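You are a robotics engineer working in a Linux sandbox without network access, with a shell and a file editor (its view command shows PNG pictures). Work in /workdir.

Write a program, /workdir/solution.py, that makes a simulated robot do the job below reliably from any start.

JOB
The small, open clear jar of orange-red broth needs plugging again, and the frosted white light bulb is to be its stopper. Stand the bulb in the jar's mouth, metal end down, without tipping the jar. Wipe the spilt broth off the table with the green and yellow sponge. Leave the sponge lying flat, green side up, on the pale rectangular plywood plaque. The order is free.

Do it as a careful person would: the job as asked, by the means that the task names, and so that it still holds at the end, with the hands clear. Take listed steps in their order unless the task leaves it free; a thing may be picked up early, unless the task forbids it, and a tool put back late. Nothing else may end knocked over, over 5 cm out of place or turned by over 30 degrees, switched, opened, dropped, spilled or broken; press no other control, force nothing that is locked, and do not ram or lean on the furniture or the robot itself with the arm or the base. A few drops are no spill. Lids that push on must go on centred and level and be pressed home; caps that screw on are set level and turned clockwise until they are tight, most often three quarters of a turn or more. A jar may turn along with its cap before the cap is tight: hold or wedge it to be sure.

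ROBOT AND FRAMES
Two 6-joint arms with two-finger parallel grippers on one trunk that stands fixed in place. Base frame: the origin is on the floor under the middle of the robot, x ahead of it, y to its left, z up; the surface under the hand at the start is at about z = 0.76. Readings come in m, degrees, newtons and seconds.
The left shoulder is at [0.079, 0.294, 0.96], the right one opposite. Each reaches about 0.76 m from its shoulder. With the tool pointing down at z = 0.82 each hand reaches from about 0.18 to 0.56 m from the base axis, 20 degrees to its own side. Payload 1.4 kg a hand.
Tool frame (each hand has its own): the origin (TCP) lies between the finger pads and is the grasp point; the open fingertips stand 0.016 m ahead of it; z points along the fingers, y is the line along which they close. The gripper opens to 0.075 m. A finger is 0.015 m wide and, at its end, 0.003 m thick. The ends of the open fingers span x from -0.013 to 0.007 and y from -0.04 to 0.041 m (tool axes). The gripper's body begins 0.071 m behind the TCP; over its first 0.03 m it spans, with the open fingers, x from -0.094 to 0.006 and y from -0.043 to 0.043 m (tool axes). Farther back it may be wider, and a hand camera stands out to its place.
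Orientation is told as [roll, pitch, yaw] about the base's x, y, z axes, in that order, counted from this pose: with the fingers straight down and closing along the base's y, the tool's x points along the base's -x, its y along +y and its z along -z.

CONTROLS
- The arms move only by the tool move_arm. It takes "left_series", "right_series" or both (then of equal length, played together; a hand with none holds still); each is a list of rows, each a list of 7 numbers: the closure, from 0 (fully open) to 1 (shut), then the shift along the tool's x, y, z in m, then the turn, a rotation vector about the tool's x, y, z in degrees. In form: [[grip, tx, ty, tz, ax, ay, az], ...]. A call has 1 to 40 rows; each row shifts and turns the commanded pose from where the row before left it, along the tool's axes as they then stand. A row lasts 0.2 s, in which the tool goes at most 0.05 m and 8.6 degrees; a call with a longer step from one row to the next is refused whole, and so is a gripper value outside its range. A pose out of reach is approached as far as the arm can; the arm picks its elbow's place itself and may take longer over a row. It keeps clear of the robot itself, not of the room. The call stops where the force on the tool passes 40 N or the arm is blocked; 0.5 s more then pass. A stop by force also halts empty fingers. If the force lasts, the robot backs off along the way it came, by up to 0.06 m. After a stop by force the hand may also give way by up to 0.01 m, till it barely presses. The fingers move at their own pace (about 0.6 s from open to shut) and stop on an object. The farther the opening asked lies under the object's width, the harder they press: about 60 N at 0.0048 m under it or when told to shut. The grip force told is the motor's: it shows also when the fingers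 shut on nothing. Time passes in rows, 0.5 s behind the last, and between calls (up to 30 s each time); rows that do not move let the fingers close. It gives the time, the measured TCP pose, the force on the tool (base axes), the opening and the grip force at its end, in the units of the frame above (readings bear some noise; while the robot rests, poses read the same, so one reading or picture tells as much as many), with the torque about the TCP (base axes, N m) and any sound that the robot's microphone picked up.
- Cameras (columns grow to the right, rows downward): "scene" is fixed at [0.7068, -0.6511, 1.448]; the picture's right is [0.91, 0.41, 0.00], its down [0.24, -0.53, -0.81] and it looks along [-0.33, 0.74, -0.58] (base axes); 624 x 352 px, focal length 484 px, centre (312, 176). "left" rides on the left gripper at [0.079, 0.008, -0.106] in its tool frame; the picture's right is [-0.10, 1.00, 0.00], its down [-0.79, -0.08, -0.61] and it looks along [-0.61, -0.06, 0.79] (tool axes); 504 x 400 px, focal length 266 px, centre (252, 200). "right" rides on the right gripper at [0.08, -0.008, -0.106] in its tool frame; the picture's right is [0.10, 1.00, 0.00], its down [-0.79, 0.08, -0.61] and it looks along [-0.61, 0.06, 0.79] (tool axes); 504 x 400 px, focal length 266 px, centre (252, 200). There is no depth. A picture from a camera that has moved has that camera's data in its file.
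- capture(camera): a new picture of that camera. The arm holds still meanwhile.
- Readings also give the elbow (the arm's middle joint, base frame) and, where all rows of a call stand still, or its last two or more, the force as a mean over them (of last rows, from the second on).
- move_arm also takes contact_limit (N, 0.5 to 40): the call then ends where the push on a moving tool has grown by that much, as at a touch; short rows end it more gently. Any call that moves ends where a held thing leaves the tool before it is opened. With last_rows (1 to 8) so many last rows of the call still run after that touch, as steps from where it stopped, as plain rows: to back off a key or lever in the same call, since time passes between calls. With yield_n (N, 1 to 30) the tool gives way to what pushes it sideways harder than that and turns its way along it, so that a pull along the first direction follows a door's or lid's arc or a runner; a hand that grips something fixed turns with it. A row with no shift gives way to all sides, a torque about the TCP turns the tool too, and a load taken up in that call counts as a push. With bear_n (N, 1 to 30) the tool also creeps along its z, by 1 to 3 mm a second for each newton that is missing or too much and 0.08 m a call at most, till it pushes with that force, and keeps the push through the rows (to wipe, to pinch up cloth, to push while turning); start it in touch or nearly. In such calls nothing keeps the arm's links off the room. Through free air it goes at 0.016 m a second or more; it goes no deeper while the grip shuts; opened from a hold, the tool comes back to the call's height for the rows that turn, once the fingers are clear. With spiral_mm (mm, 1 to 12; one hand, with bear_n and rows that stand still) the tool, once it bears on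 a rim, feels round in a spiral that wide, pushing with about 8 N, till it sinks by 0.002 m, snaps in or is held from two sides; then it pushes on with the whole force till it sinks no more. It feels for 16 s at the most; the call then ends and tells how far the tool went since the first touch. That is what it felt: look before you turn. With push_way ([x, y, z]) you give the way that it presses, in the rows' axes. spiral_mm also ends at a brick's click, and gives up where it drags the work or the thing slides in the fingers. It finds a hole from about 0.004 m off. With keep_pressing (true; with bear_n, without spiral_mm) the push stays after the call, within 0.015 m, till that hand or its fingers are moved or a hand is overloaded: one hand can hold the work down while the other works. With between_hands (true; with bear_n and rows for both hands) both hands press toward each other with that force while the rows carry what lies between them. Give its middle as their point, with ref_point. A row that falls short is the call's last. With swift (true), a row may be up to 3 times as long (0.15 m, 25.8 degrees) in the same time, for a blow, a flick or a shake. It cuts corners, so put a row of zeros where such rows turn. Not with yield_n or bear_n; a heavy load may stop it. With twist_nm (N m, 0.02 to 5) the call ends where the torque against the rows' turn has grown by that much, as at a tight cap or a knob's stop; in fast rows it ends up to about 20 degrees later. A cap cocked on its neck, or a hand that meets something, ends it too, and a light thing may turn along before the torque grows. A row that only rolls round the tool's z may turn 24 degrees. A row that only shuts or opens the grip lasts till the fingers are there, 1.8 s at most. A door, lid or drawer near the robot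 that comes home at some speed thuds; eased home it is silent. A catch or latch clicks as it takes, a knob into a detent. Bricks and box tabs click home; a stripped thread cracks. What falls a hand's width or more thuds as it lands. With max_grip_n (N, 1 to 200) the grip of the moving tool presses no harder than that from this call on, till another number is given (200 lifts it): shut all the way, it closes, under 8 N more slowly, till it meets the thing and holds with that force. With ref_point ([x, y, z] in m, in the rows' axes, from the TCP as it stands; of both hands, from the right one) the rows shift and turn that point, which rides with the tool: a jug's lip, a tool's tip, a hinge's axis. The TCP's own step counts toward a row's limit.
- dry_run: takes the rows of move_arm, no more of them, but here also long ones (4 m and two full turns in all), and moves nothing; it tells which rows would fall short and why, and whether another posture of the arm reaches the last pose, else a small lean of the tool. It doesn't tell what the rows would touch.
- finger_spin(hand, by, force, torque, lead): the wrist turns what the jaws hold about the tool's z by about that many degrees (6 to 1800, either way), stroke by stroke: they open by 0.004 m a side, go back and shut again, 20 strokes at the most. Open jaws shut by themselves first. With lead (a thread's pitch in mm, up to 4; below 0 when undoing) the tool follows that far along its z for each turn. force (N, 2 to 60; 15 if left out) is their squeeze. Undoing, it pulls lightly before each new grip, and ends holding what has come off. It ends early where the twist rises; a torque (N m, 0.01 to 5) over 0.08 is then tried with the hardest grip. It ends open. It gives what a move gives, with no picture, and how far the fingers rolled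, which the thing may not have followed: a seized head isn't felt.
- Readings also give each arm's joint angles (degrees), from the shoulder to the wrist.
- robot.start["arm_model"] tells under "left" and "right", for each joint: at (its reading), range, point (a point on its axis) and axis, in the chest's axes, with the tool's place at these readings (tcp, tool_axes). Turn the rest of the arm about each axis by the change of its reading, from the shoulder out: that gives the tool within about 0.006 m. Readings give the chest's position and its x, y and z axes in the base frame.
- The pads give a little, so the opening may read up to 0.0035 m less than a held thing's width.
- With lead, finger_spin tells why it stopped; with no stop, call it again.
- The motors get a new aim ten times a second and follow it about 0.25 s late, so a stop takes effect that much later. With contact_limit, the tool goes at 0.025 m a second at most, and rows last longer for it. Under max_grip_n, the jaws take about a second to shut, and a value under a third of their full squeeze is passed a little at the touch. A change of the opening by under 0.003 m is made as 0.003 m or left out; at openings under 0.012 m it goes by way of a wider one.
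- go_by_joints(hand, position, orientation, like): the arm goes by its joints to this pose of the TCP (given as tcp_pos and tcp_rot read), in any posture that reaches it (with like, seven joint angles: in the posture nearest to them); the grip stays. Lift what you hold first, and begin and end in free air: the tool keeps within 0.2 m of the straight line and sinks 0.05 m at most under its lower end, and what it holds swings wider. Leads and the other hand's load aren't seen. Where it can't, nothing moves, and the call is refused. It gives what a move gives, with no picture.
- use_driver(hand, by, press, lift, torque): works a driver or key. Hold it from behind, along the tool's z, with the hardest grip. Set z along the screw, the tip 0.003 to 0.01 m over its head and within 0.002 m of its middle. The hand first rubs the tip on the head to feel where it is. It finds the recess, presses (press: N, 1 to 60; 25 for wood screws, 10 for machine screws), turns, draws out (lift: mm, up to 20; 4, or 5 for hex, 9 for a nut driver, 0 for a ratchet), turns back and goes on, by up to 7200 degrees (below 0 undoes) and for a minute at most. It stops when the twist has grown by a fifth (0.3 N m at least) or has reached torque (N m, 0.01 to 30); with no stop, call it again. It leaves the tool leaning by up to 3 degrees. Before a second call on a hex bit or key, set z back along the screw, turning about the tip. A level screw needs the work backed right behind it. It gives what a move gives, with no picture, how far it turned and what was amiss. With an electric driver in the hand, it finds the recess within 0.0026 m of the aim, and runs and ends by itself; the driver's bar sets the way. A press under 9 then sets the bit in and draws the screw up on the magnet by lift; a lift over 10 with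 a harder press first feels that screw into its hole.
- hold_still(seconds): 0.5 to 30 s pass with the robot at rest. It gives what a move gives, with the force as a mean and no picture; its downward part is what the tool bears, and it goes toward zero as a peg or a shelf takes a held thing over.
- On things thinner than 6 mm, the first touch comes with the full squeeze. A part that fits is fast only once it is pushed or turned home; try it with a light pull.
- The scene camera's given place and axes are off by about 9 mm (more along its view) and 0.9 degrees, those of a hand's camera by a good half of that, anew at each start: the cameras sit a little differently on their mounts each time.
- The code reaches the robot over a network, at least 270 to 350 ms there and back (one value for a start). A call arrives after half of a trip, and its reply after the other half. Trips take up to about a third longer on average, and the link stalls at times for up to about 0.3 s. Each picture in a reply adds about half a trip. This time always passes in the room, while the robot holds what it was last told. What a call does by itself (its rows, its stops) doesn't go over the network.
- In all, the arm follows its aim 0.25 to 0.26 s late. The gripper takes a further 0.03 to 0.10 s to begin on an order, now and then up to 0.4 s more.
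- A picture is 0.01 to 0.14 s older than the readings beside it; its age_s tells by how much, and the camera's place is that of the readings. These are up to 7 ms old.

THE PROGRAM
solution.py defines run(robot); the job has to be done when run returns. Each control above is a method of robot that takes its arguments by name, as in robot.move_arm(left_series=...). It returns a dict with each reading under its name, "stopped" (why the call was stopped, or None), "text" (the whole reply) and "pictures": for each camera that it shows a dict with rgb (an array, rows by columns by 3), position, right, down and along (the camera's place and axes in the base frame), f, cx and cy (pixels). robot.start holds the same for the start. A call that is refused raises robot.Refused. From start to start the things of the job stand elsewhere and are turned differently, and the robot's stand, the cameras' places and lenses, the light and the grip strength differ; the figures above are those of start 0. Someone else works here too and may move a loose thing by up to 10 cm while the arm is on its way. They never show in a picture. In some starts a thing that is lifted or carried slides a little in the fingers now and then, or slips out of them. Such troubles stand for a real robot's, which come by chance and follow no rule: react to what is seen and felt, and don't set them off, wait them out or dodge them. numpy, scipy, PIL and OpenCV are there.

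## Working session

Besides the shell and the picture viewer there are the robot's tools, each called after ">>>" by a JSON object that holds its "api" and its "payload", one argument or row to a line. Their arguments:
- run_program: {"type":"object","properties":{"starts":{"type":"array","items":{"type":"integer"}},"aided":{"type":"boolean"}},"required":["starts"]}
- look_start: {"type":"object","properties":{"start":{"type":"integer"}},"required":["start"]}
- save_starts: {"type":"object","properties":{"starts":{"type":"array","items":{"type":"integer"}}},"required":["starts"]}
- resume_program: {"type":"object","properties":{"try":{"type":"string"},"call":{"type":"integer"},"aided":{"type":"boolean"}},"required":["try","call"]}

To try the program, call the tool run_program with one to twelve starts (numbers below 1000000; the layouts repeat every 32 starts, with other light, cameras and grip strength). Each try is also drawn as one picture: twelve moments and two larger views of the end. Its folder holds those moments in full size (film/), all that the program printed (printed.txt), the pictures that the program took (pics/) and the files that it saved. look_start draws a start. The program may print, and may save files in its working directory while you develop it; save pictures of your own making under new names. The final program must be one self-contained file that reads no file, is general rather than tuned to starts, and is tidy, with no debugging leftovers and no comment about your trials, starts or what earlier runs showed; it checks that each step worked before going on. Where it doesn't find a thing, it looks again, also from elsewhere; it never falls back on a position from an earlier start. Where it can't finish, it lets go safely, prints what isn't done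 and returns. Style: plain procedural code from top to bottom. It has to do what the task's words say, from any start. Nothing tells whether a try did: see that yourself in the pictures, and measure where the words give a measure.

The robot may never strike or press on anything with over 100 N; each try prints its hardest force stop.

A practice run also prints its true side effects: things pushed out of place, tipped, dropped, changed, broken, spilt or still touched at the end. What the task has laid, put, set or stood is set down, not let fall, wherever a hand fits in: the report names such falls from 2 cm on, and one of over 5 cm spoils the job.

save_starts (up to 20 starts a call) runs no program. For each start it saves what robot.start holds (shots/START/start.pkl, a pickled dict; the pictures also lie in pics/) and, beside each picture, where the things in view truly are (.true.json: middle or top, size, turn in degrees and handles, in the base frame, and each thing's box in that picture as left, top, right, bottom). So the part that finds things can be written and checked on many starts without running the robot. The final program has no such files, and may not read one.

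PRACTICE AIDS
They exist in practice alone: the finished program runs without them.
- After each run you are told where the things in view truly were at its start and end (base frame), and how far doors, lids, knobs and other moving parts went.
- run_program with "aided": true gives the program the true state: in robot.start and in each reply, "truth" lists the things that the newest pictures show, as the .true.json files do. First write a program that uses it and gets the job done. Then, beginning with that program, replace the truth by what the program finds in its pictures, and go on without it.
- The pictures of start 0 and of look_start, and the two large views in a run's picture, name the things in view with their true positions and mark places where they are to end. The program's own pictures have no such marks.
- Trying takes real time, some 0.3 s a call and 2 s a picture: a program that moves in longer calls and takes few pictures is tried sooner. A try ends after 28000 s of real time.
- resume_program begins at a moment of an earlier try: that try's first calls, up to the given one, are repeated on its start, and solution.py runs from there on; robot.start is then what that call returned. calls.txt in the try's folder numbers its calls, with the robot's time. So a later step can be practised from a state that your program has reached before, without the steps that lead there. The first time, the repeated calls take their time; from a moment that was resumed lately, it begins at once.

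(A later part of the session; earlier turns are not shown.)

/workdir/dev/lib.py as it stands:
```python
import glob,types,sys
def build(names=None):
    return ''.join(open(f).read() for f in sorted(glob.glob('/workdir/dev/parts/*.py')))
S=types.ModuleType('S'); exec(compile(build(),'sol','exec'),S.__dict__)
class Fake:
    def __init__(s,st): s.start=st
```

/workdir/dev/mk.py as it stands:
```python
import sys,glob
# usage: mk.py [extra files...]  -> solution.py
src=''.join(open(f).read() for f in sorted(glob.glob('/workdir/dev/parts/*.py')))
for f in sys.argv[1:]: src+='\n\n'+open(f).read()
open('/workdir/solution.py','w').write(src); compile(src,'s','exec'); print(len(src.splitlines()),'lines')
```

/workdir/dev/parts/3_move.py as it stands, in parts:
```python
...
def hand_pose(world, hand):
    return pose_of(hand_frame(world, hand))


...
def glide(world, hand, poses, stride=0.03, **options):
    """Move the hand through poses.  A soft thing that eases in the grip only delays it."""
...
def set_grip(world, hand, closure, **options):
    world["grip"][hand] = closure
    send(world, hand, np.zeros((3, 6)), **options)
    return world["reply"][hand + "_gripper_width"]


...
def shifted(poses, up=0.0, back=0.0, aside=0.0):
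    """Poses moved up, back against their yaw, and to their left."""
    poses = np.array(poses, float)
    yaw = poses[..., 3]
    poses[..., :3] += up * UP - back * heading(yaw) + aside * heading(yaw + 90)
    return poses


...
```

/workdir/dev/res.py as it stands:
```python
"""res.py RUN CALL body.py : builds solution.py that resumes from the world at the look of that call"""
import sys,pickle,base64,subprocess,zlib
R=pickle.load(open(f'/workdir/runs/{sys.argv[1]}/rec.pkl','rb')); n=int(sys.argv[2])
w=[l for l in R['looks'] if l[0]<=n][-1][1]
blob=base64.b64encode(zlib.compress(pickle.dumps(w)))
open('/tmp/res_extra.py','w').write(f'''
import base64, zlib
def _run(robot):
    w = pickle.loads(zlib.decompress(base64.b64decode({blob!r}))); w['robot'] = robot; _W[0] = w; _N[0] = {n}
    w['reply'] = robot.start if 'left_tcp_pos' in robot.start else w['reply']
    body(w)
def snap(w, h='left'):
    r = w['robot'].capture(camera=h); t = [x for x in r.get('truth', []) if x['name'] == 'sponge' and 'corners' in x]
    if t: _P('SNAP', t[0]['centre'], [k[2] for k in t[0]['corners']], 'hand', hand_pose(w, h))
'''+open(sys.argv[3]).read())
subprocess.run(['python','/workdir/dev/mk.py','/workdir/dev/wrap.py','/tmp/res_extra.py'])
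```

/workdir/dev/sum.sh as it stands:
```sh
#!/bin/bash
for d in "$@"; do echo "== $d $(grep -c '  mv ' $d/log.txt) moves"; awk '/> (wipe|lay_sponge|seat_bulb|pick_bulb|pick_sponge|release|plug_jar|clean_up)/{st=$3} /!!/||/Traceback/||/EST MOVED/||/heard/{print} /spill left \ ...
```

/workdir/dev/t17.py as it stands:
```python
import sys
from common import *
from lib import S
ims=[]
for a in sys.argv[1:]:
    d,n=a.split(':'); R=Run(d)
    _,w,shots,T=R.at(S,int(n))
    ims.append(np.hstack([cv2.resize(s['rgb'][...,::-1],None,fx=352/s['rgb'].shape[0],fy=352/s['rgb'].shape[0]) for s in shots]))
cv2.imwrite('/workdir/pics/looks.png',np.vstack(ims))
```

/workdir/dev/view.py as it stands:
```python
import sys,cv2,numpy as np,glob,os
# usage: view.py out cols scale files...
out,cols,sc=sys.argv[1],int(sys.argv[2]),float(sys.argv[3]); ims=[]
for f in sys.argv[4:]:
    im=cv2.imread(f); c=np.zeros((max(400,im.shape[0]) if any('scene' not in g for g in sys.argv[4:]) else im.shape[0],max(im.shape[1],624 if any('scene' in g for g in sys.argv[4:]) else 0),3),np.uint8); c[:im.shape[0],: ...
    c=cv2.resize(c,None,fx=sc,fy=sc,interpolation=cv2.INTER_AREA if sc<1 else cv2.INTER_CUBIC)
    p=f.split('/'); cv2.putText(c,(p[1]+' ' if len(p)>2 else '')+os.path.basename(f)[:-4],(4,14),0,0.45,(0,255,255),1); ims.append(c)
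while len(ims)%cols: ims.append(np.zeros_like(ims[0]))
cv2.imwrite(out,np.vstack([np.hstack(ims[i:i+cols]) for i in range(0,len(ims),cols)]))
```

```bash
cd /workdir; dev/sum.sh runs/017_*; cut -c1-200 runs/017_start106/log.txt | tr -s ' ' | sed -n '14,100p'
```

```text
== runs/017_start100 73 moves
[77] EST MOVED sponge [ 0.364 -0.079 0.804 3.703] -> [ 0.365 -0.092 0.804 -10.573]
[88] EST MOVED sponge [ 0.365 -0.092 0.804 -10.573] -> [ 0.366 -0.078 0.804 3.807]
== runs/017_start101 69 moves
[4] EST MOVED sponge [ 0.426 0.263 0.792 100.752] -> [ 0.408 0.264 0.792 100.697]
[4] EST MOVED jar [ 0.569 -0.096 0.843 -0.001] -> [ 0.555 -0.094 0.843 -0. ]
[4] EST MOVED bulb [ 0.449 -0.146 0.84 0. ] -> [ 0.435 -0.144 0.84 0. ]
[4] EST MOVED plaque [ 0.334 -0.08 0.772 88.956] -> [ 0.319 -0.077 0.772 89.302]
== runs/017_start102 73 moves
== runs/017_start103 71 moves
[77] EST MOVED jar [ 0.591 0.088 0.843 -0. ] -> [0.575 0.107 0.843 0. ]
[88] EST MOVED jar [0.575 0.107 0.843 0. ] -> [ 0.592 0.089 0.843 -0. ]
== runs/017_start104 72 moves
[57] EST MOVED plaque [ 0.345 -0.084 0.772 114.584] -> [ 0.334 -0.059 0.772 114.009]
[57] !! lay_sponge Setback the plaque has been moved
[61] EST MOVED plaque [ 0.334 -0.059 0.772 114.009] -> [ 0.345 -0.084 0.772 114.498]
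== runs/017_start105 67 moves
== runs/017_start106 45 moves
[71] mv l 9 [ 0.3 0.05 0.991 -44.433 15.075 -0.314] F [-2 2 -1] w 0.0749 0.0 t 155.6 heard: thud, thud
[79] !! look_around Unfinished could not find the sponge
== runs/017_start107 83 moves
[25] !! pick_sponge Setback the sponge slipped out of the hand
== runs/017_start108 69 moves
[4] EST MOVED sponge [ 0.384 0.178 0.792 30.469] -> [ 0.371 0.183 0.792 31.345]
== runs/017_start109 67 moves
[4] EST MOVED plaque [ 0.335 0.02 0.772 53.023] -> [ 0.324 0.012 0.772 53.031]
[4] EST MOVED sponge [ 0.307 0.209 0.792 145.186] -> [ 0.296 0.202 0.792 145.404]
== runs/017_start110 71 moves
[63] EST MOVED sponge [ 0.286 -0.045 0.804 -139.302] -> [ 0.294 -0.054 0.804 49.099]
== runs/017_start126 72 moves
[13] > pick_sponge
[14] mv l 17 [ 0.365 0.052 0.895 40.544 29.411 -0.262] F [ 0 -1 2] w 0.0749 0.0 t 33.4 
[16] look s:bu,ja,pl,sp,st l:sp,st | bu[ 0.528 -0.138 0.84 0. ] ja[ 0.608 -0.011 0.843 -0. ] pl[ 0.356 -0.095 0.772 9.188] sp[ 0.387 0.073 0.792 41.651] st[ 0.714 0.111 0.762 156.317]
[17] mv l 6 [ 0.387 0.075 0.835 42.508 20.847 -0.205] F [0 0 2] w 0.0749 0.1 t 39.9 
[19] look s:bu,ja,pl,sp,st l:sp | bu[ 0.528 -0.138 0.84 0. ] ja[ 0.607 -0.012 0.843 -0. ] pl[ 0.356 -0.095 0.772 9.256] sp[ 0.387 0.073 0.792 41.555] st[ 0.713 0.111 0.762 156.806] 2.
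[20] mv l 4 [ 0.388 0.074 0.817 42.088 20.784 0.113] F [0 0 2] w 0.0749 0.0 t 45.9 
[21] mv l 4 [ 0.387 0.074 0.799 41.587 20.395 -0.177] F [-1 -1 1] w 0.0749 0.0 t 47.6 
[22] mv l 3 [ 0.387 0.073 0.783 41.468 19.994 0.326] F [-1 1 0] w 0.0749 0.0 t 49.0 
[23] mv l 3 [ 0.387 0.073 0.783 41.47 19.995 0.225] F [-1 0 2] w 0.0364 8.3 t 50.5 stopped in row 2 (left hand): the held thing left the tool; the commanded pose is now the measured one
[24] mv l 4 [ 0.383 0.075 0.796 41.044 19.792 1.234] F [ 0 0 -3] w 0.0361 7.1 t 52.2 
[25] mv l 5 [ 0.387 0.073 0.824 41.37 19.996 0.227] F [ 0 1 -3] w 0.0361 7.2 t 54.0 
[25] > wipe
[26] mv l 19 [ 0.503 0.048 0.88 -15.206 22.111 -0.41 ] F [0 0 2] w 0.0361 7.7 t 58.9 
[28] look s:bu,ja,pl,st l:bu,st | bu[ 0.529 -0.139 0.84 0. ] ja[ 0.608 -0.013 0.843 -0. ] pl[ 0.356 -0.096 0.772 9.265] st[ 0.714 0.11 0.762 156.535] 1.5s
[28] spill left (792, array([0.59, 0.15, 0.76]), array([0.06 , 0.068, 0. ]))
[29] mv l 21 [ 0.587 0.219 0.809 -15.774 18.917 -0.052] F [-8 1 0] w 0.0361 8.1 t 67.2 
[30] mv l 3 [ 0.594 0.217 0.799 -15.982 20.013 0.165] F [2 0 1] w 0.0361 7.7 t 68.7 
[31] mv l 3 [ 0.593 0.217 0.788 -15.883 20.317 0.066] F [-1 0 1] w 0.0361 7.7 t 70.3 
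[32] mv l 2 [ 0.593 0.217 0.784 -15.885 20.616 0.071] F [ 6 -1 3] w 0.0364 8.5 t 71.6 
[33] mv l 5 [ 0.592 0.217 0.782 -15.993 21.613 0.186] F [ 6 -1 5] w 0.0364 8.7 t 73.6 bear_n push_way 
[34] mv l 10 [ 0.579 0.148 0.78 -15.833 23.954 4.027] F [7 2 6] w 0.0364 8.1 t 76.5 bear_n push_way 
[35] mv l 4 [ 0.569 0.12 0.78 -15.608 24.216 3.853] F [1 4 5] w 0.0364 9.1 t 78.2 bear_n push_way 
[36] mv l 10 [ 0.582 0.164 0.777 -15.98 25.254 -4.455] F [-1 -5 6] w 0.0364 8.8 t 81.0 bear_n push_way 
[37] mv l 6 [ 0.593 0.224 0.778 -16.249 25.104 -3.22 ] F [-4 -4 5] w 0.0364 9.0 t 83.1 bear_n push_way 
[38] mv l 10 [ 0.582 0.172 0.777 -15.859 25.601 4.899] F [1 4 6] w 0.0364 8.5 t 86.0 bear_n push_way 
[39] mv l 6 [ 0.565 0.12 0.778 -15.51 25.623 3.365] F [-4 6 7] w 0.0364 9.4 t 88.1 bear_n push_way 
[40] mv l 10 [ 0.579 0.166 0.777 -15.983 25.553 -4.548] F [-6 -3 7] w 0.0364 9.6 t 91.0 bear_n push_way 
[41] mv l 6 [ 0.592 0.223 0.778 -16.25 25.108 -3.52 ] F [-7 -4 6] w 0.0364 8.7 t 93.0 bear_n push_way 
[42] mv l 4 [ 0.587 0.233 0.783 -16.112 21.778 -0.574] F [-5 -1 3] w 0.0364 8.0 t 94.8 
[43] mv l 6 [ 0.581 0.233 0.798 -15.677 18.186 0.262] F [-7 1 0] w 0.0361 7.6 t 96.9 
[44] mv l 6 [ 0.591 0.217 0.827 -15.676 19.522 0.051] F [-2 1 0] w 0.0361 8.0 t 99.0 
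[45] mv l 19 [ 0.501 0.049 0.867 -15.624 20.305 -0.906] F [ 5 -4 1] w 0.0361 7.6 t 103.9 
[47] look s:bu,ja,pl,st l:bu,st | bu[ 0.529 -0.139 0.84 0. ] ja[ 0.608 -0.013 0.843 -0. ] pl[ 0.356 -0.097 0.772 9.364] st[ 0.714 0.11 0.762 156.571] 1.5s
[47] spill left None
[47] > lay_sponge
[48] mv l 20 [ 0.219 -0.001 0.922 34.02 20.41 1.233] F [ 1 -4 0] w 0.0361 7.6 t 111.4 
[49] mv l 3 [ 0.218 0.003 0.933 34.541 20.115 0.028] F [ 3 -4 1] w 0.0361 7.6 t 112.9 
[51] look s:bu,ja,pl,st l:bu,pl | bu[ 0.529 -0.14 0.84 0. ] ja[ 0.608 -0.013 0.843 -0. ] pl[ 0.357 -0.097 0.772 9.637] st[ 0.714 0.11 0.762 157.028] 1.6s
[52] mv l 14 [ 0.354 -0.095 0.86 9.888 20.042 -0.154] F [-4 5 -1] w 0.0361 7.7 t 119.3 
[54] look s:bu,ja,pl,st l: | bu[ 0.529 -0.14 0.84 0. ] ja[ 0.608 -0.013 0.843 -0. ] pl[ 0.357 -0.097 0.772 9.637] st[ 0.714 0.11 0.762 156.872] 1.4s
[55] mv l 4 [ 0.359 -0.101 0.845 10.081 20.478 -1.151] F [-1 0 2] w 0.0361 7.4 t 123.6 
[56] mv l 4 [ 0.356 -0.097 0.822 9.448 19.882 -0.032] F [-2 1 2] w 0.0361 7.7 t 125.3 
[57] mv l 4 [ 0.357 -0.098 0.804 9.652 19.98 -0.137] F [-2 1 2] w 0.0361 8.0 t 127.0 
[57] > release left [(0.04, 0), (0.08, 0.02)]
[58] mv l 3 [ 0.357 -0.098 0.804 9.552 19.981 -0.135] F [-2 2 1] w 0.0749 0.1 t 128.8 
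[59] mv l 11 [ 0.335 -0.096 0.865 8.801 18.867 1.733] F [ 1 0 -2] w 0.0749 0.0 t 131.8 
[61] look s:bu,ja,pl,st l:bu | bu[ 0.53 -0.141 0.84 0. ] ja[ 0.609 -0.014 0.843 -0. ] pl[ 0.357 -0.098 0.772 9.558] st[ 0.714 0.11 0.762 157.016] 3.3s
[61] > look_around left ['sponge']
[62] mv l 14 [ 0.331 0.176 0.987 -24.043 21.36 -0.251] F [ 3 -2 2] w 0.0749 0.0 t 138.8 
[64] look s:bu,ja,pl,st l:pl,st | bu[ 0.53 -0.14 0.84 0. ] ja[ 0.609 -0.014 0.843 -0. ] pl[ 0.358 -0.098 0.772 9.612] st[ 0.714 0.11 0.762 156.714] 2.0s
[65] mv l 6 [ 0.392 0.125 0.958 -39.828 29.126 -0.502] F [-4 2 -2] w 0.0749 0.0 t 143.9 
[67] look s:bu,ja,pl,st l:pl,st | bu[ 0.53 -0.141 0.84 0. ] ja[ 0.609 -0.014 0.843 -0. ] pl[ 0.358 -0.098 0.772 9.581] st[ 0.714 0.11 0.762 156.536] 3.1s
[68] mv l 8 [ 0.347 0.255 0.929 -10.721 21.034 -0.277] F [4 0 1] w 0.0749 0.1 t 149.9 
[70] look s:bu,ja,pl,st l:bu | bu[ 0.53 -0.14 0.84 0. ] ja[ 0.609 -0.014 0.843 -0. ] pl[ 0.358 -0.098 0.772 9.481] st[ 0.714 0.11 0.762 156.973] 2.4s
[71] mv l 9 [ 0.3 0.05 0.991 -44.433 15.075 -0.314] F [-2 2 -1] w 0.0749 0.0 t 155.6 heard: thud, thud
[73] look s:bu,ja,pl,st l:bu,pl,st | bu[ 0.531 -0.141 0.84 0. ] ja[ 0.609 -0.014 0.843 -0. ] pl[ 0.358 -0.098 0.772 9.688] st[ 0.713 0.11 0.762 156.567] 1.9s
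[74] mv l 11 [0.244 0.301 0.991 0.007 5.416 0.528] F [ 1 -2 -1] w 0.0749 0.1 t 161.7 
[76] look s:bu,ja,pl,st l:bu,st | bu[ 0.53 -0.141 0.84 0. ] ja[ 0.609 -0.014 0.843 -0. ] pl[ 0.358 -0.098 0.772 9.482] st[ 0.714 0.11 0.762 156.677] 1.9s
[77] mv l 16 [ 0.455 0.219 0.968 -59.576 34.626 -0.461] F [-5 -1 -2] w 0.0749 0.1 t 168.8 
[79] look s:bu,ja,pl,st l:bu,ja,pl,st | bu[ 0.53 -0.14 0.84 0. ] ja[ 0.609 -0.013 0.843 -0.001] pl[ 0.358 -0.098 0.772 9.526] st[ 0.714 0.11 0.762 156.52 ] 1.7s
[79] !! look_around Unfinished could not find the sponge
```

View /workdir/runs/017_start106/film.png

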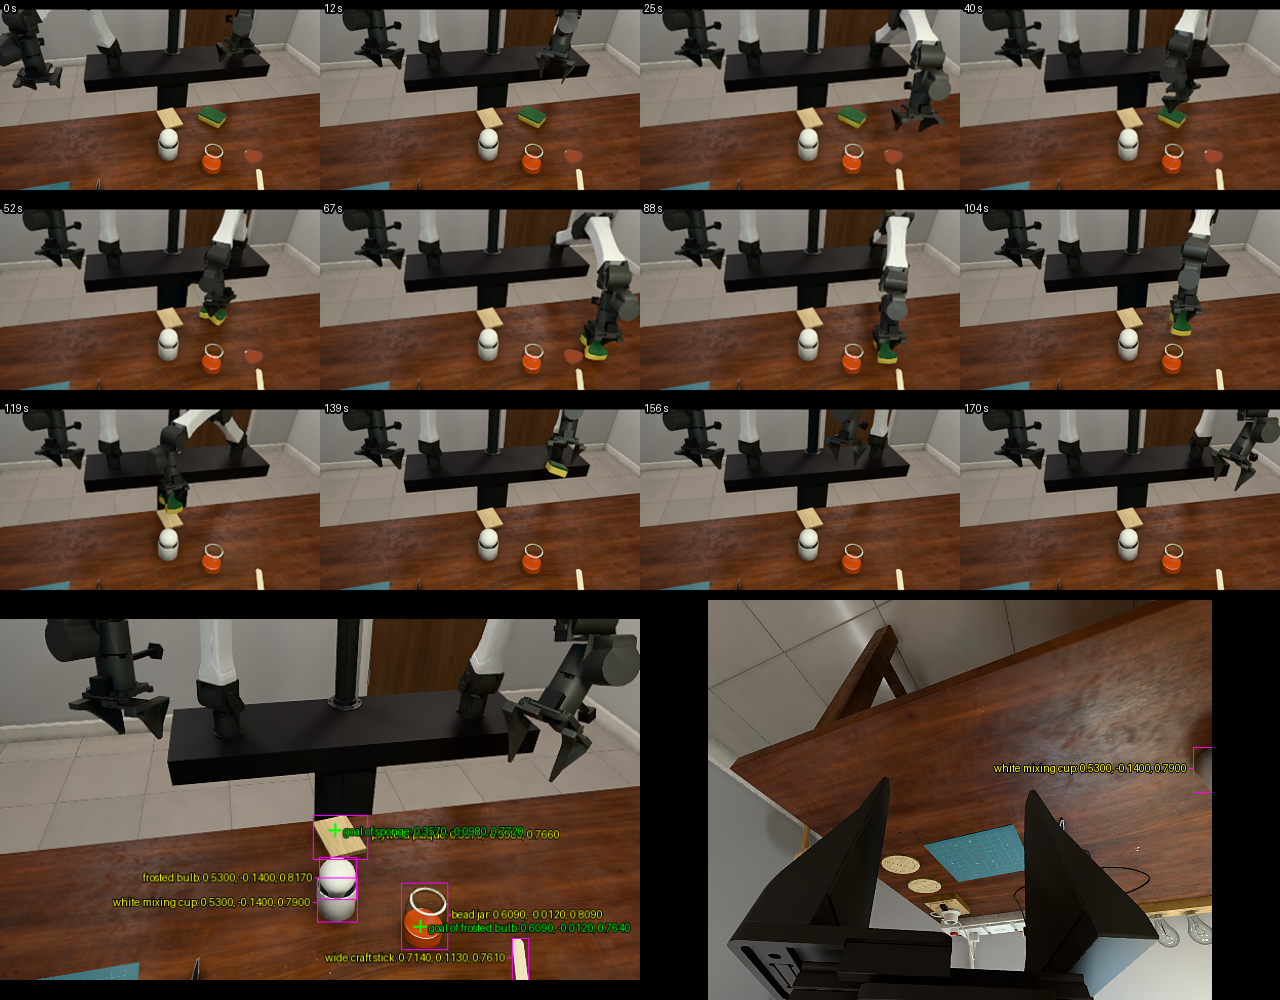

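```bash
cd /workdir/dev; python t17.py 017_start106:28 017_start106:54 017_start106:61; cd ..; cut -c1-170 runs/017_start107/log.txt | tr -s ' ' | sed -n '18,52p'
```

```text
[19] look s:bu,ja,pl,sp,st l:pl,sp,st | bu[ 0.48 -0.083 0.84 0. ] ja[ 0.574 0.014 0.843 -0. ] pl[0.376 0.113 0.772 6.541] sp[ 0.408 0.29 0.792 143.411] st
[20] mv l 4 [ 0.41 0.292 0.819 -36.163 20.412 0.332] F [-1 2 2] w 0.075 0.0 t 42.8 
[21] mv l 4 [ 0.409 0.292 0.801 -36.465 20.2 0.224] F [1 1 2] w 0.075 0.0 t 44.5 
[22] mv l 4 [ 0.408 0.291 0.784 -36.583 19.992 -0.378] F [0 0 2] w 0.075 0.1 t 46.2 
[23] mv l 3 [ 0.408 0.29 0.784 -36.582 19.895 -0.378] F [-2 1 3] w 0.0381 8.1 t 48.1 
[24] mv l 4 [ 0.402 0.29 0.794 -36.201 18.608 -1.381] F [ 0 0 -3] w 0.038 7.8 t 49.8 
[25] mv l 5 [ 0.408 0.29 0.825 -36.766 20.301 0.226] F [ 0 0 -2] w 0.0428 0.8 t 51.7 
[25] !! pick_sponge Setback the sponge slipped out of the hand
[25] > recover
[26] mv l 3 [ 0.408 0.289 0.825 -36.769 20.301 0.127] F [ 1 1 -3] w 0.075 0.1 t 53.4 
[27] mv l 9 [ 0.408 0.289 0.904 -36.768 20.201 0.125] F [ 0 1 -3] w 0.075 0.2 t 56.1 
[27] > clean_up
[27] > look_around left
[28] mv l 7 [ 0.33 0.18 0.98 -25.417 20.585 0.256] F [ 0 2 -3] w 0.075 0.0 t 58.5 
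[30] look s:bu,ja,pl,sp,st l:ja,pl,sp | bu[ 0.479 -0.083 0.84 0. ] ja[0.573 0.014 0.843 0. ] pl[0.386 0.113 0.772 6.81 ] sp[ 0.408 0.289 0.792 143.166] st[ 0
[30] > pick_sponge
[31] mv l 9 [ 0.384 0.308 0.904 -36.574 20.547 0.98 ] F [1 1 1] w 0.075 0.0 t 65.3 
[32] mv l 2 [ 0.383 0.306 0.891 -36.918 19.825 -0.426] F [-3 -1 0] w 0.075 0.1 t 66.7 
[34] look s:bu,ja,pl,sp,st l:ja,pl,sp,st | bu[ 0.479 -0.083 0.84 0. ] ja[0.573 0.014 0.843 0. ] pl[0.386 0.114 0.772 6.95 ] sp[ 0.407 0.289 0.792 143.13 ] st[
[35] mv l 6 [ 0.409 0.29 0.838 -36.967 20.472 -0.058] F [0 1 3] w 0.075 0.0 t 72.9 
[37] look s:bu,ja,pl,sp,st l:pl,sp,st | bu[ 0.479 -0.083 0.84 0. ] ja[ 0.573 0.014 0.843 -0. ] pl[0.375 0.112 0.772 6.62 ] sp[ 0.407 0.289 0.792 143.128] st
[38] mv l 4 [ 0.409 0.29 0.819 -36.846 20.422 -0.052] F [0 0 2] w 0.075 0.1 t 78.6 
[39] mv l 4 [ 0.407 0.29 0.801 -36.843 19.725 -0.157] F [0 0 2] w 0.075 0.1 t 80.4 
[40] mv l 4 [ 0.408 0.289 0.784 -37.035 20.321 0.244] F [1 1 2] w 0.075 0.1 t 82.1 
[41] mv l 3 [ 0.408 0.29 0.784 -37.029 20.422 0.443] F [1 1 3] w 0.0367 8.7 t 83.4 stopped in row 2 (left hand): the held thing left the tool; the commanded pos
[42] mv l 4 [ 0.403 0.289 0.798 -36.848 19.425 -0.358] F [-1 1 -4] w 0.0365 8.0 t 85.2 
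[43] mv l 5 [ 0.408 0.29 0.825 -36.838 19.926 0.044] F [ 1 0 -2] w 0.0365 7.5 t 87.1 
[43] > wipe
[44] mv l 21 [ 0.459 0.098 0.876 -11.114 21.496 -0.259] F [0 0 2] w 0.0365 7.7 t 92.4 
[46] look s:bu,ja,pl,st l:bu,st | bu[ 0.478 -0.083 0.84 0. ] ja[ 0.573 0.014 0.843 -0. ] pl[0.385 0.113 0.772 6.897] st[ 0.661 0.168 0.762 157.145] 1.2s
[46] spill left (877, array([0.538, 0.209, 0.76 ]), array([0.062, 0.07 , 0. ]))
[47] mv l 22 [ 0.539 0.276 0.814 -10.837 20.11 0.672] F [ 4 -1 1] w 0.0365 8.1 t 100.7 
[48] mv l 3 [ 0.538 0.276 0.8 -10.836 19.911 0.671] F [0 0 1] w 0.0365 8.0 t 102.2 
[49] mv l 3 [ 0.538 0.275 0.788 -10.946 20.301 -0.223] F [-6 0 4] w 0.0366 7.9 t 103.7 
[50] mv l 2 [ 0.539 0.276 0.787 -10.946 20.497 -0.122] F [2 0 4] w 0.0366 8.2 t 105.0 
```

View /workdir/pics/looks.png

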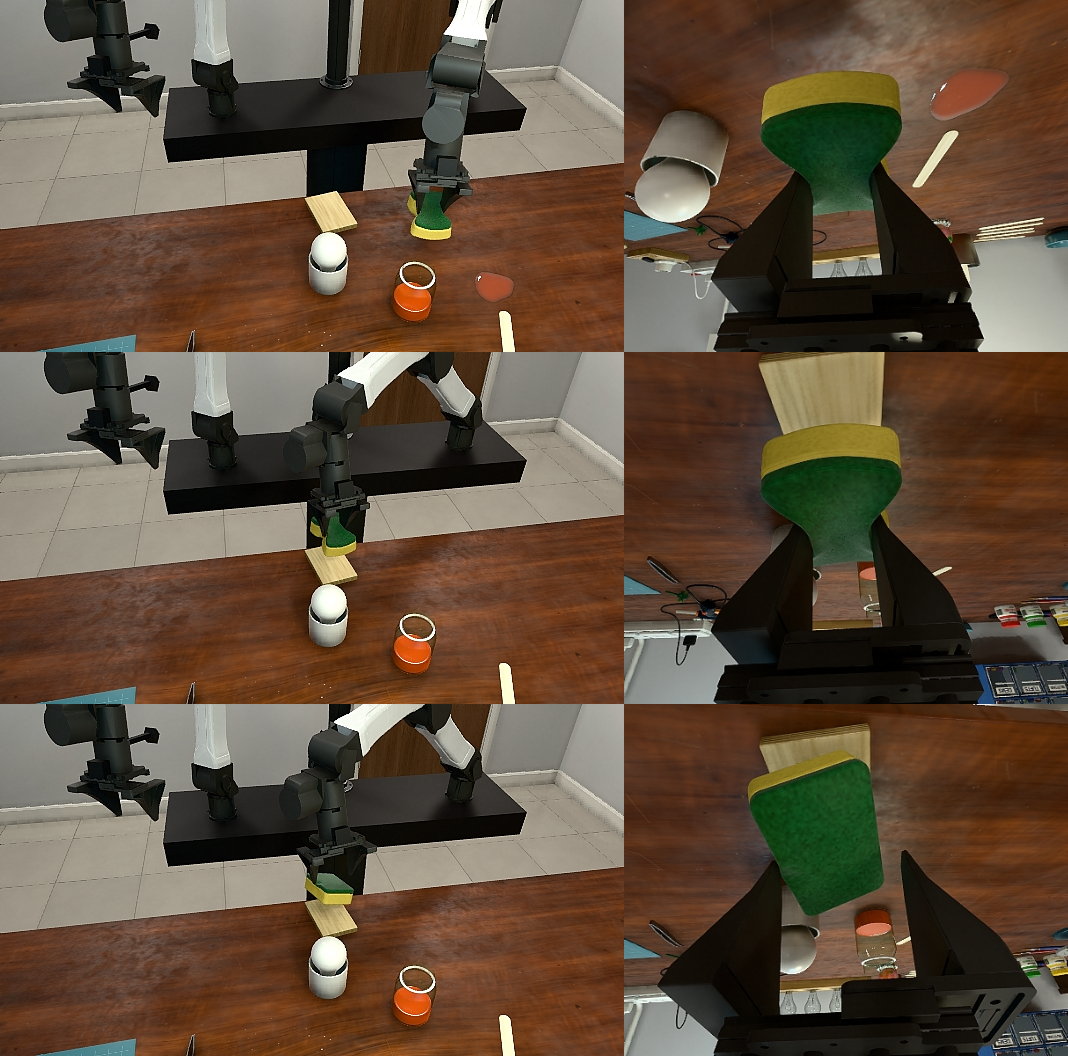

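```bash
cd /workdir; tail -n 30 runs/017_start106/calls.txt | head -12 | cut -c1-150; cat > /tmp/b1.py <<'E'
def body(w):
    w['held']['left'] = None
    p = hand_pose(w, 'left'); snap(w)
    for c in (0.4, 0.3, 0.2, 0.1, 0.0):
        set_grip(w, 'left', c); snap(w)
    for up in (0.01, 0.02, 0.04):
        glide(w, 'left', [shifted(p, up)], 0.01); snap(w)
E
python dev/res.py 017_start106 57 /tmp/b1.py
```

```text
50 113.3 s capture
51 113.9 s capture
52 119.3 s move_arm
53 119.8 s capture
54 120.4 s capture
55 123.6 s move_arm
56 125.3 s move_arm
57 127.0 s move_arm
58 128.8 s move_arm
59 131.8 s move_arm
60 132.3 s capture
61 132.8 s capture
1382 lines
```

>>> {"api": "resume_program", "payload": {
  "try": "runs/017_start106",
  "call": 57,
  "aided": true
}}

```text
start 106: the program ran to its end; ended at 147 s after 17 calls; force stops 0; side effects: none; picture: runs/018_start106/film.png
truly, at the start (base frame, m): frosted bulb middle [0.53, -0.14, 0.817], turned -90.0 degrees; bead jar top [0.609, -0.012, 0.764], turned -27.0 degrees; sponge middle [0.386, 0.072, 0.776]; plywood plaque top [0.357, -0.098, 0.772], turned 102.0 degrees; plywood plaque middle [0.357, -0.098, 0.766], turned -170.0 degrees; bead jar middle [0.609, -0.012, 0.809], turned -27.0 degrees; tweezers arm middle [0.651, -0.385, 0.764], turned to -0.0 degrees (shut 0.0, open 4.0); tweezers middle [0.661, -0.377, 0.764], turned -90.0 degrees; hard rubber glue board middle [0.69, -0.56, 0.761], turned -88.0 degrees; white mixing cup middle [0.53, -0.14, 0.79], turned -90.0 degrees
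truly, at the end (base frame, m): frosted bulb middle [0.53, -0.14, 0.817], turned -90.0 degrees; bead jar top [0.609, -0.012, 0.764], turned -27.0 degrees; sponge middle [0.358, -0.095, 0.788]; plywood plaque top [0.357, -0.098, 0.772], turned 102.0 degrees; plywood plaque middle [0.357, -0.098, 0.766], turned -170.0 degrees; white mixing cup middle [0.53, -0.14, 0.79], turned -90.0 degrees; bead jar middle [0.609, -0.012, 0.809], turned -27.0 degrees; tweezers middle [0.661, -0.377, 0.764], turned -90.0 degrees; tweezers arm middle [0.651, -0.385, 0.764], turned to -0.0 degrees (shut 0.0, open 4.0); wide craft stick middle [0.714, 0.113, 0.761], turned -23.0 degrees
truly, parts that move: tweezers arm turns from 0 (shut) to 4 (open) degrees: -0 at the start, -0 to -0 on the way, -0 at the end; turntable plate turns from 0 (shut) to 360 (open) degrees: -0 at the start, -0 to -0 on the way, -0 at the end
```

```bash
cd /workdir; grep -v ' held ' runs/018_start106/log.txt | tr -s ' ' | cut -c1-170; ls runs/018_start106/pics | head -30; python dev/view.py pics/m.png 3 0.8 $(ls runs/018_start106/pics/*left.png | tail -n 9)
```

```text
[58] SNAP [0.358, -0.096, 0.79] [0.778, 0.778, 0.778, 0.779] hand [ 0.356 -0.096 0.804 9.784 19.944 -0.047]
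[59] mv l 3 [ 0.356 -0.096 0.804 9.786 19.944 -0.147] F [0 0 2] w 0.0439 6.1 t 129.5 
[60] SNAP [0.358, -0.096, 0.79] [0.777, 0.777, 0.777, 0.778] hand [ 0.356 -0.096 0.804 9.786 19.944 -0.147]
[61] mv l 3 [ 0.356 -0.096 0.802 9.678 19.845 0.156] F [-2 3 0] w 0.0515 4.7 t 132.0 
[62] SNAP [0.358, -0.095, 0.789] [0.776, 0.776, 0.776, 0.777] hand [ 0.356 -0.096 0.802 9.678 19.845 0.156]
[63] mv l 3 [ 0.356 -0.095 0.8 9.674 19.745 0.258] F [-2 3 0] w 0.0588 1.7 t 135.1 
[64] SNAP [0.358, -0.095, 0.788] [0.789, 0.775, 0.775, 0.789] hand [ 0.356 -0.095 0.8 9.674 19.745 0.258]
[65] mv l 3 [ 0.356 -0.095 0.8 9.572 19.746 0.36 ] F [-2 3 1] w 0.0676 0.0 t 137.4 
[66] SNAP [0.358, -0.095, 0.788] [0.801, 0.775, 0.775, 0.801] hand [ 0.356 -0.095 0.8 9.572 19.746 0.36 ]
[67] mv l 3 [ 0.356 -0.095 0.8 9.673 19.745 0.358] F [-1 -1 1] w 0.0746 0.0 t 139.8 
[68] SNAP [0.358, -0.095, 0.788] [0.801, 0.775, 0.801, 0.801] hand [ 0.356 -0.095 0.8 9.673 19.745 0.358]
[69] mv l 3 [ 0.354 -0.091 0.801 9.344 19.248 1.369] F [ 1 -2 -2] w 0.0746 0.1 t 141.8 
[70] SNAP [0.358, -0.095, 0.788] [0.775, 0.801, 0.801, 0.775] hand [ 0.354 -0.091 0.801 9.344 19.248 1.369]
[71] mv l 4 [ 0.357 -0.097 0.827 9.787 19.944 -0.246] F [ 2 -4 -2] w 0.0746 0.0 t 144.1 
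[72] SNAP [0.358, -0.095, 0.788] [0.801, 0.801, 0.801, 0.801] hand [ 0.357 -0.097 0.827 9.787 19.944 -0.246]
[73] mv l 3 [ 0.355 -0.094 0.843 9.58 19.945 0.159] F [ 0 1 -1] w 0.0746 0.0 t 146.2 
[74] SNAP [0.358, -0.095, 0.788] [0.801, 0.801, 0.801, 0.801] hand [ 0.355 -0.094 0.843 9.58 19.945 0.159]
077_left.json
077_left.png
079_left.json
079_left.png
081_left.json
081_left.png
084_left.json
084_left.png
086_left.json
086_left.png
088_left.json
088_left.png
090_left.json
090_left.png
093_left.json
093_left.png
095_left.json
095_left.png
```

View /workdir/pics/m.png

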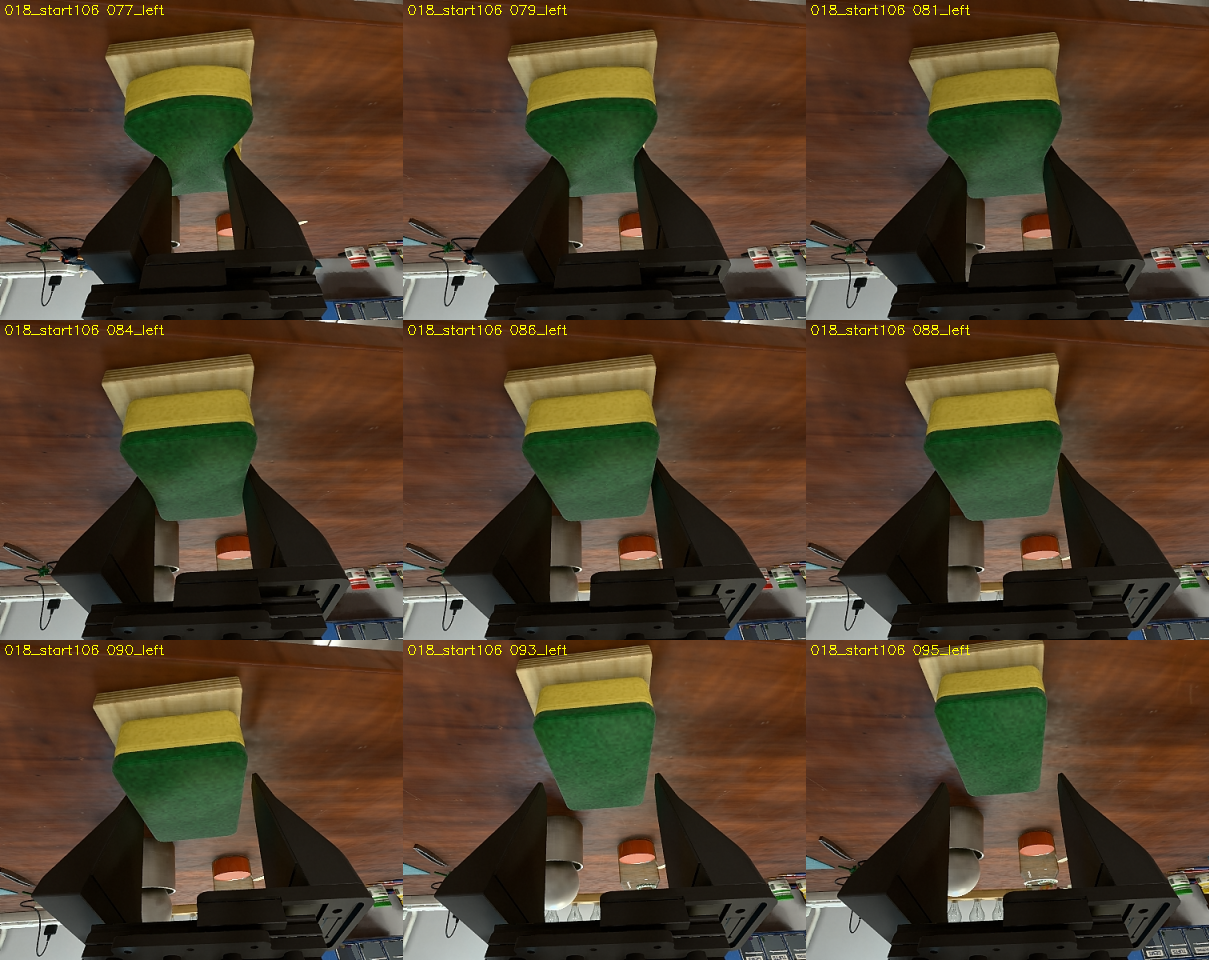

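```bash
cd /workdir; cat > /tmp/b1.py <<'E'
def body(w):
    w['held']['left'] = None
    p = hand_pose(w, 'left')
    set_grip(w, 'left', 0.0); snap(w)
    for up in (0.01, 0.02, 0.04):
        glide(w, 'left', [shifted(p, up)], 0.01); snap(w)
    for c in (0.3, 0.2, 0.1, 0):
        set_grip(w, 'left', c); snap(w)
E
python dev/res.py 017_start106 57 /tmp/b1.py
```

```text
1383 lines
```

>>> {"api": "resume_program", "payload": {
  "try": "runs/017_start106",
  "call": 57,
  "aided": true
}}

```text
start 106: the program ran to its end; ended at 145 s after 16 calls; force stops 0; side effects: none; picture: runs/019_start106/film.png
truly, at the start (base frame, m): frosted bulb middle [0.53, -0.14, 0.817], turned -90.0 degrees; bead jar top [0.609, -0.012, 0.764], turned -27.0 degrees; sponge middle [0.386, 0.072, 0.776]; plywood plaque top [0.357, -0.098, 0.772], turned 102.0 degrees; plywood plaque middle [0.357, -0.098, 0.766], turned -170.0 degrees; bead jar middle [0.609, -0.012, 0.809], turned -27.0 degrees; tweezers arm middle [0.651, -0.385, 0.764], turned to -0.0 degrees (shut 0.0, open 4.0); tweezers middle [0.661, -0.377, 0.764], turned -90.0 degrees; hard rubber glue board middle [0.69, -0.56, 0.761], turned -88.0 degrees; white mixing cup middle [0.53, -0.14, 0.79], turned -90.0 degrees
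truly, at the end (base frame, m): frosted bulb middle [0.53, -0.14, 0.817], turned -90.0 degrees; bead jar top [0.609, -0.012, 0.764], turned -27.0 degrees; sponge middle [0.358, -0.096, 0.788]; plywood plaque top [0.357, -0.098, 0.772], turned 102.0 degrees; plywood plaque middle [0.357, -0.098, 0.766], turned -170.0 degrees; white mixing cup middle [0.53, -0.14, 0.79], turned -90.0 degrees; bead jar middle [0.609, -0.012, 0.809], turned -27.0 degrees; tweezers middle [0.661, -0.377, 0.764], turned -90.0 degrees; tweezers arm middle [0.651, -0.385, 0.764], turned to -0.0 degrees (shut 0.0, open 4.0); wide craft stick middle [0.714, 0.113, 0.761], turned -23.0 degrees
truly, parts that move: tweezers arm turns from 0 (shut) to 4 (open) degrees: -0 at the start, -0 to -0 on the way, -0 at the end
```

```bash
cd /workdir; d=$(ls -d runs/* | tail -n 1); grep -v ' held ' $d/log.txt | tr -s ' ' | cut -c1-170; python dev/view.py pics/m.png 4 0.6 $(ls $d/pics/*left.png | tail -n 8)
```

```text
[58] mv l 3 [ 0.356 -0.096 0.804 9.684 19.945 -0.045] F [-1 2 2] w 0.0749 0.1 t 128.8 
[59] SNAP [0.358, -0.096, 0.788] [0.789, 0.775, 0.775, 0.775] hand [ 0.356 -0.096 0.804 9.684 19.945 -0.045]
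[60] mv l 3 [ 0.354 -0.093 0.805 9.463 19.547 0.663] F [-2 4 0] w 0.0749 0.2 t 130.9 
[61] SNAP [0.358, -0.096, 0.788] [0.789, 0.775, 0.775, 0.775] hand [ 0.354 -0.093 0.805 9.463 19.547 0.663]
[62] mv l 4 [ 0.356 -0.094 0.817 9.352 19.348 1.069] F [-1 1 -3] w 0.0749 0.1 t 133.1 
[63] SNAP [0.358, -0.096, 0.788] [0.789, 0.775, 0.775, 0.775] hand [ 0.356 -0.094 0.817 9.352 19.348 1.069]
[64] mv l 4 [ 0.357 -0.097 0.845 9.988 20.042 -0.152] F [ 1 0 -2] w 0.0749 0.1 t 135.4 
[65] SNAP [0.358, -0.096, 0.788] [0.789, 0.775, 0.775, 0.775] hand [ 0.357 -0.097 0.845 9.988 20.042 -0.152]
[66] mv l 3 [ 0.357 -0.097 0.847 9.995 20.242 -0.354] F [ 2 -4 0] w 0.053 0.0 t 137.6 
[67] SNAP [0.358, -0.096, 0.788] [0.789, 0.775, 0.775, 0.775] hand [ 0.357 -0.097 0.847 9.995 20.242 -0.354]
[68] mv l 3 [ 0.357 -0.097 0.847 10.097 20.241 -0.456] F [ 2 -3 -1] w 0.0601 0.0 t 140.1 
[69] SNAP [0.358, -0.096, 0.788] [0.789, 0.775, 0.775, 0.775] hand [ 0.357 -0.097 0.847 10.097 20.241 -0.456]
[70] mv l 3 [ 0.358 -0.097 0.847 10.097 20.241 -0.455] F [ 2 -3 0] w 0.0681 0.1 t 142.4 
[71] SNAP [0.358, -0.096, 0.788] [0.789, 0.775, 0.775, 0.775] hand [ 0.358 -0.097 0.847 10.097 20.241 -0.455]
[72] mv l 3 [ 0.358 -0.097 0.847 10.097 20.241 -0.455] F [ 2 -2 0] w 0.0749 0.0 t 144.6 
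[73] SNAP [0.358, -0.096, 0.788] [0.789, 0.775, 0.775, 0.775] hand [ 0.358 -0.097 0.847 10.097 20.241 -0.455]
```

View /workdir/pics/m.png

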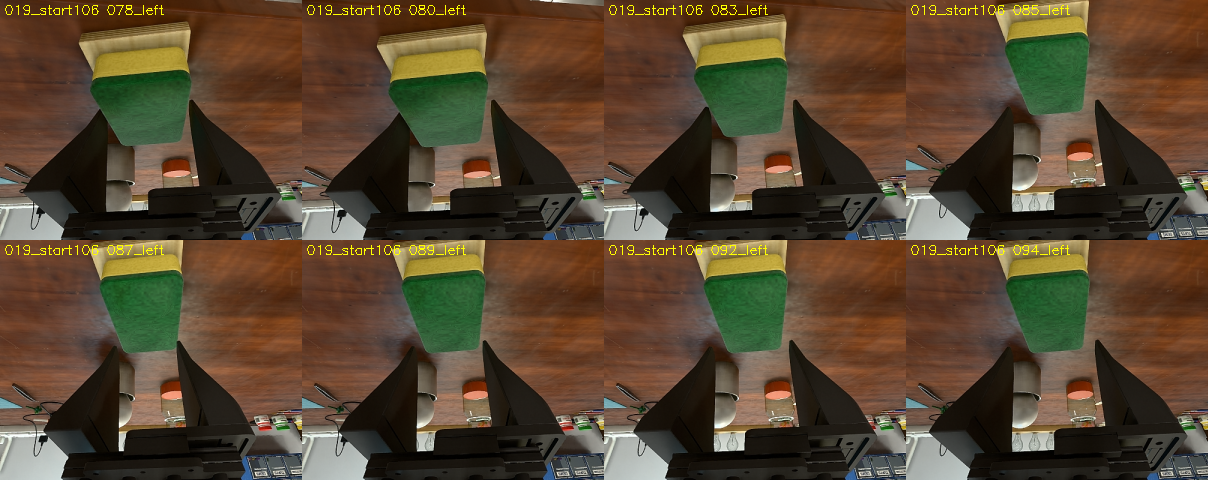

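```bash
cd /workdir; cat > /tmp/b1.py <<'E'
def body(w):
    w['held']['left'] = None; w['grip']['left'] = 0.0
    p = hand_pose(w, 'left'); snap(w)
    glide(w, 'left', [shifted(p, 0.04), shifted(p, 0.08, 0.02)], 0.01); snap(w)
E
python dev/res.py 017_start106 58 /tmp/b1.py
```

```text
1379 lines
```

>>> {"api": "resume_program", "payload": {
  "try": "runs/017_start106",
  "call": 58,
  "aided": true
}}

```text
start 106: the program ran to its end; ended at 133 s after 3 calls; force stops 0; side effects: none; picture: runs/020_start106/film.png
truly, at the start (base frame, m): frosted bulb middle [0.53, -0.14, 0.817], turned -90.0 degrees; bead jar top [0.609, -0.012, 0.764], turned -27.0 degrees; sponge middle [0.386, 0.072, 0.776]; plywood plaque top [0.357, -0.098, 0.772], turned 102.0 degrees; plywood plaque middle [0.357, -0.098, 0.766], turned -170.0 degrees; bead jar middle [0.609, -0.012, 0.809], turned -27.0 degrees; tweezers arm middle [0.651, -0.385, 0.764], turned to -0.0 degrees (shut 0.0, open 4.0); tweezers middle [0.661, -0.377, 0.764], turned -90.0 degrees; hard rubber glue board middle [0.69, -0.56, 0.761], turned -88.0 degrees; white mixing cup middle [0.53, -0.14, 0.79], turned -90.0 degrees
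truly, at the end (base frame, m): frosted bulb middle [0.53, -0.14, 0.817], turned -90.0 degrees; bead jar top [0.609, -0.012, 0.764], turned -27.0 degrees; sponge middle [0.357, -0.099, 0.788]; plywood plaque top [0.357, -0.098, 0.772], turned 102.0 degrees; plywood plaque middle [0.357, -0.098, 0.766], turned -170.0 degrees; white mixing cup middle [0.53, -0.14, 0.79], turned -90.0 degrees; bead jar middle [0.609, -0.012, 0.809], turned -27.0 degrees; tweezers middle [0.661, -0.377, 0.764], turned -90.0 degrees; tweezers arm middle [0.651, -0.385, 0.764], turned to -0.0 degrees (shut 0.0, open 4.0); wide craft stick middle [0.714, 0.113, 0.761], turned -23.0 degrees
truly, parts that move: tweezers arm turns from 0 (shut) to 4 (open) degrees: -0 at the start, -0 to -0 on the way, -0 at the end
```

```bash
cd /workdir; d=$(ls -d runs/* | tail -n 1); grep -v ' held ' $d/log.txt | tr -s ' ' | cut -c1-170; python dev/view.py pics/m.png 2 0.8 $(ls $d/pics/*left.png | tail -n 2)
```

```text
[59] SNAP [0.358, -0.096, 0.788] [0.789, 0.775, 0.775, 0.775] hand [ 0.356 -0.096 0.804 9.684 19.945 -0.045]
[60] mv l 11 [ 0.335 -0.095 0.866 8.934 18.835 1.727] F [ 1 1 -2] w 0.0749 0.1 t 132.5 
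[61] SNAP [0.357, -0.099, 0.788] [0.801, 0.801, 0.775, 0.801] hand [ 0.335 -0.095 0.866 8.934 18.835 1.727]
```

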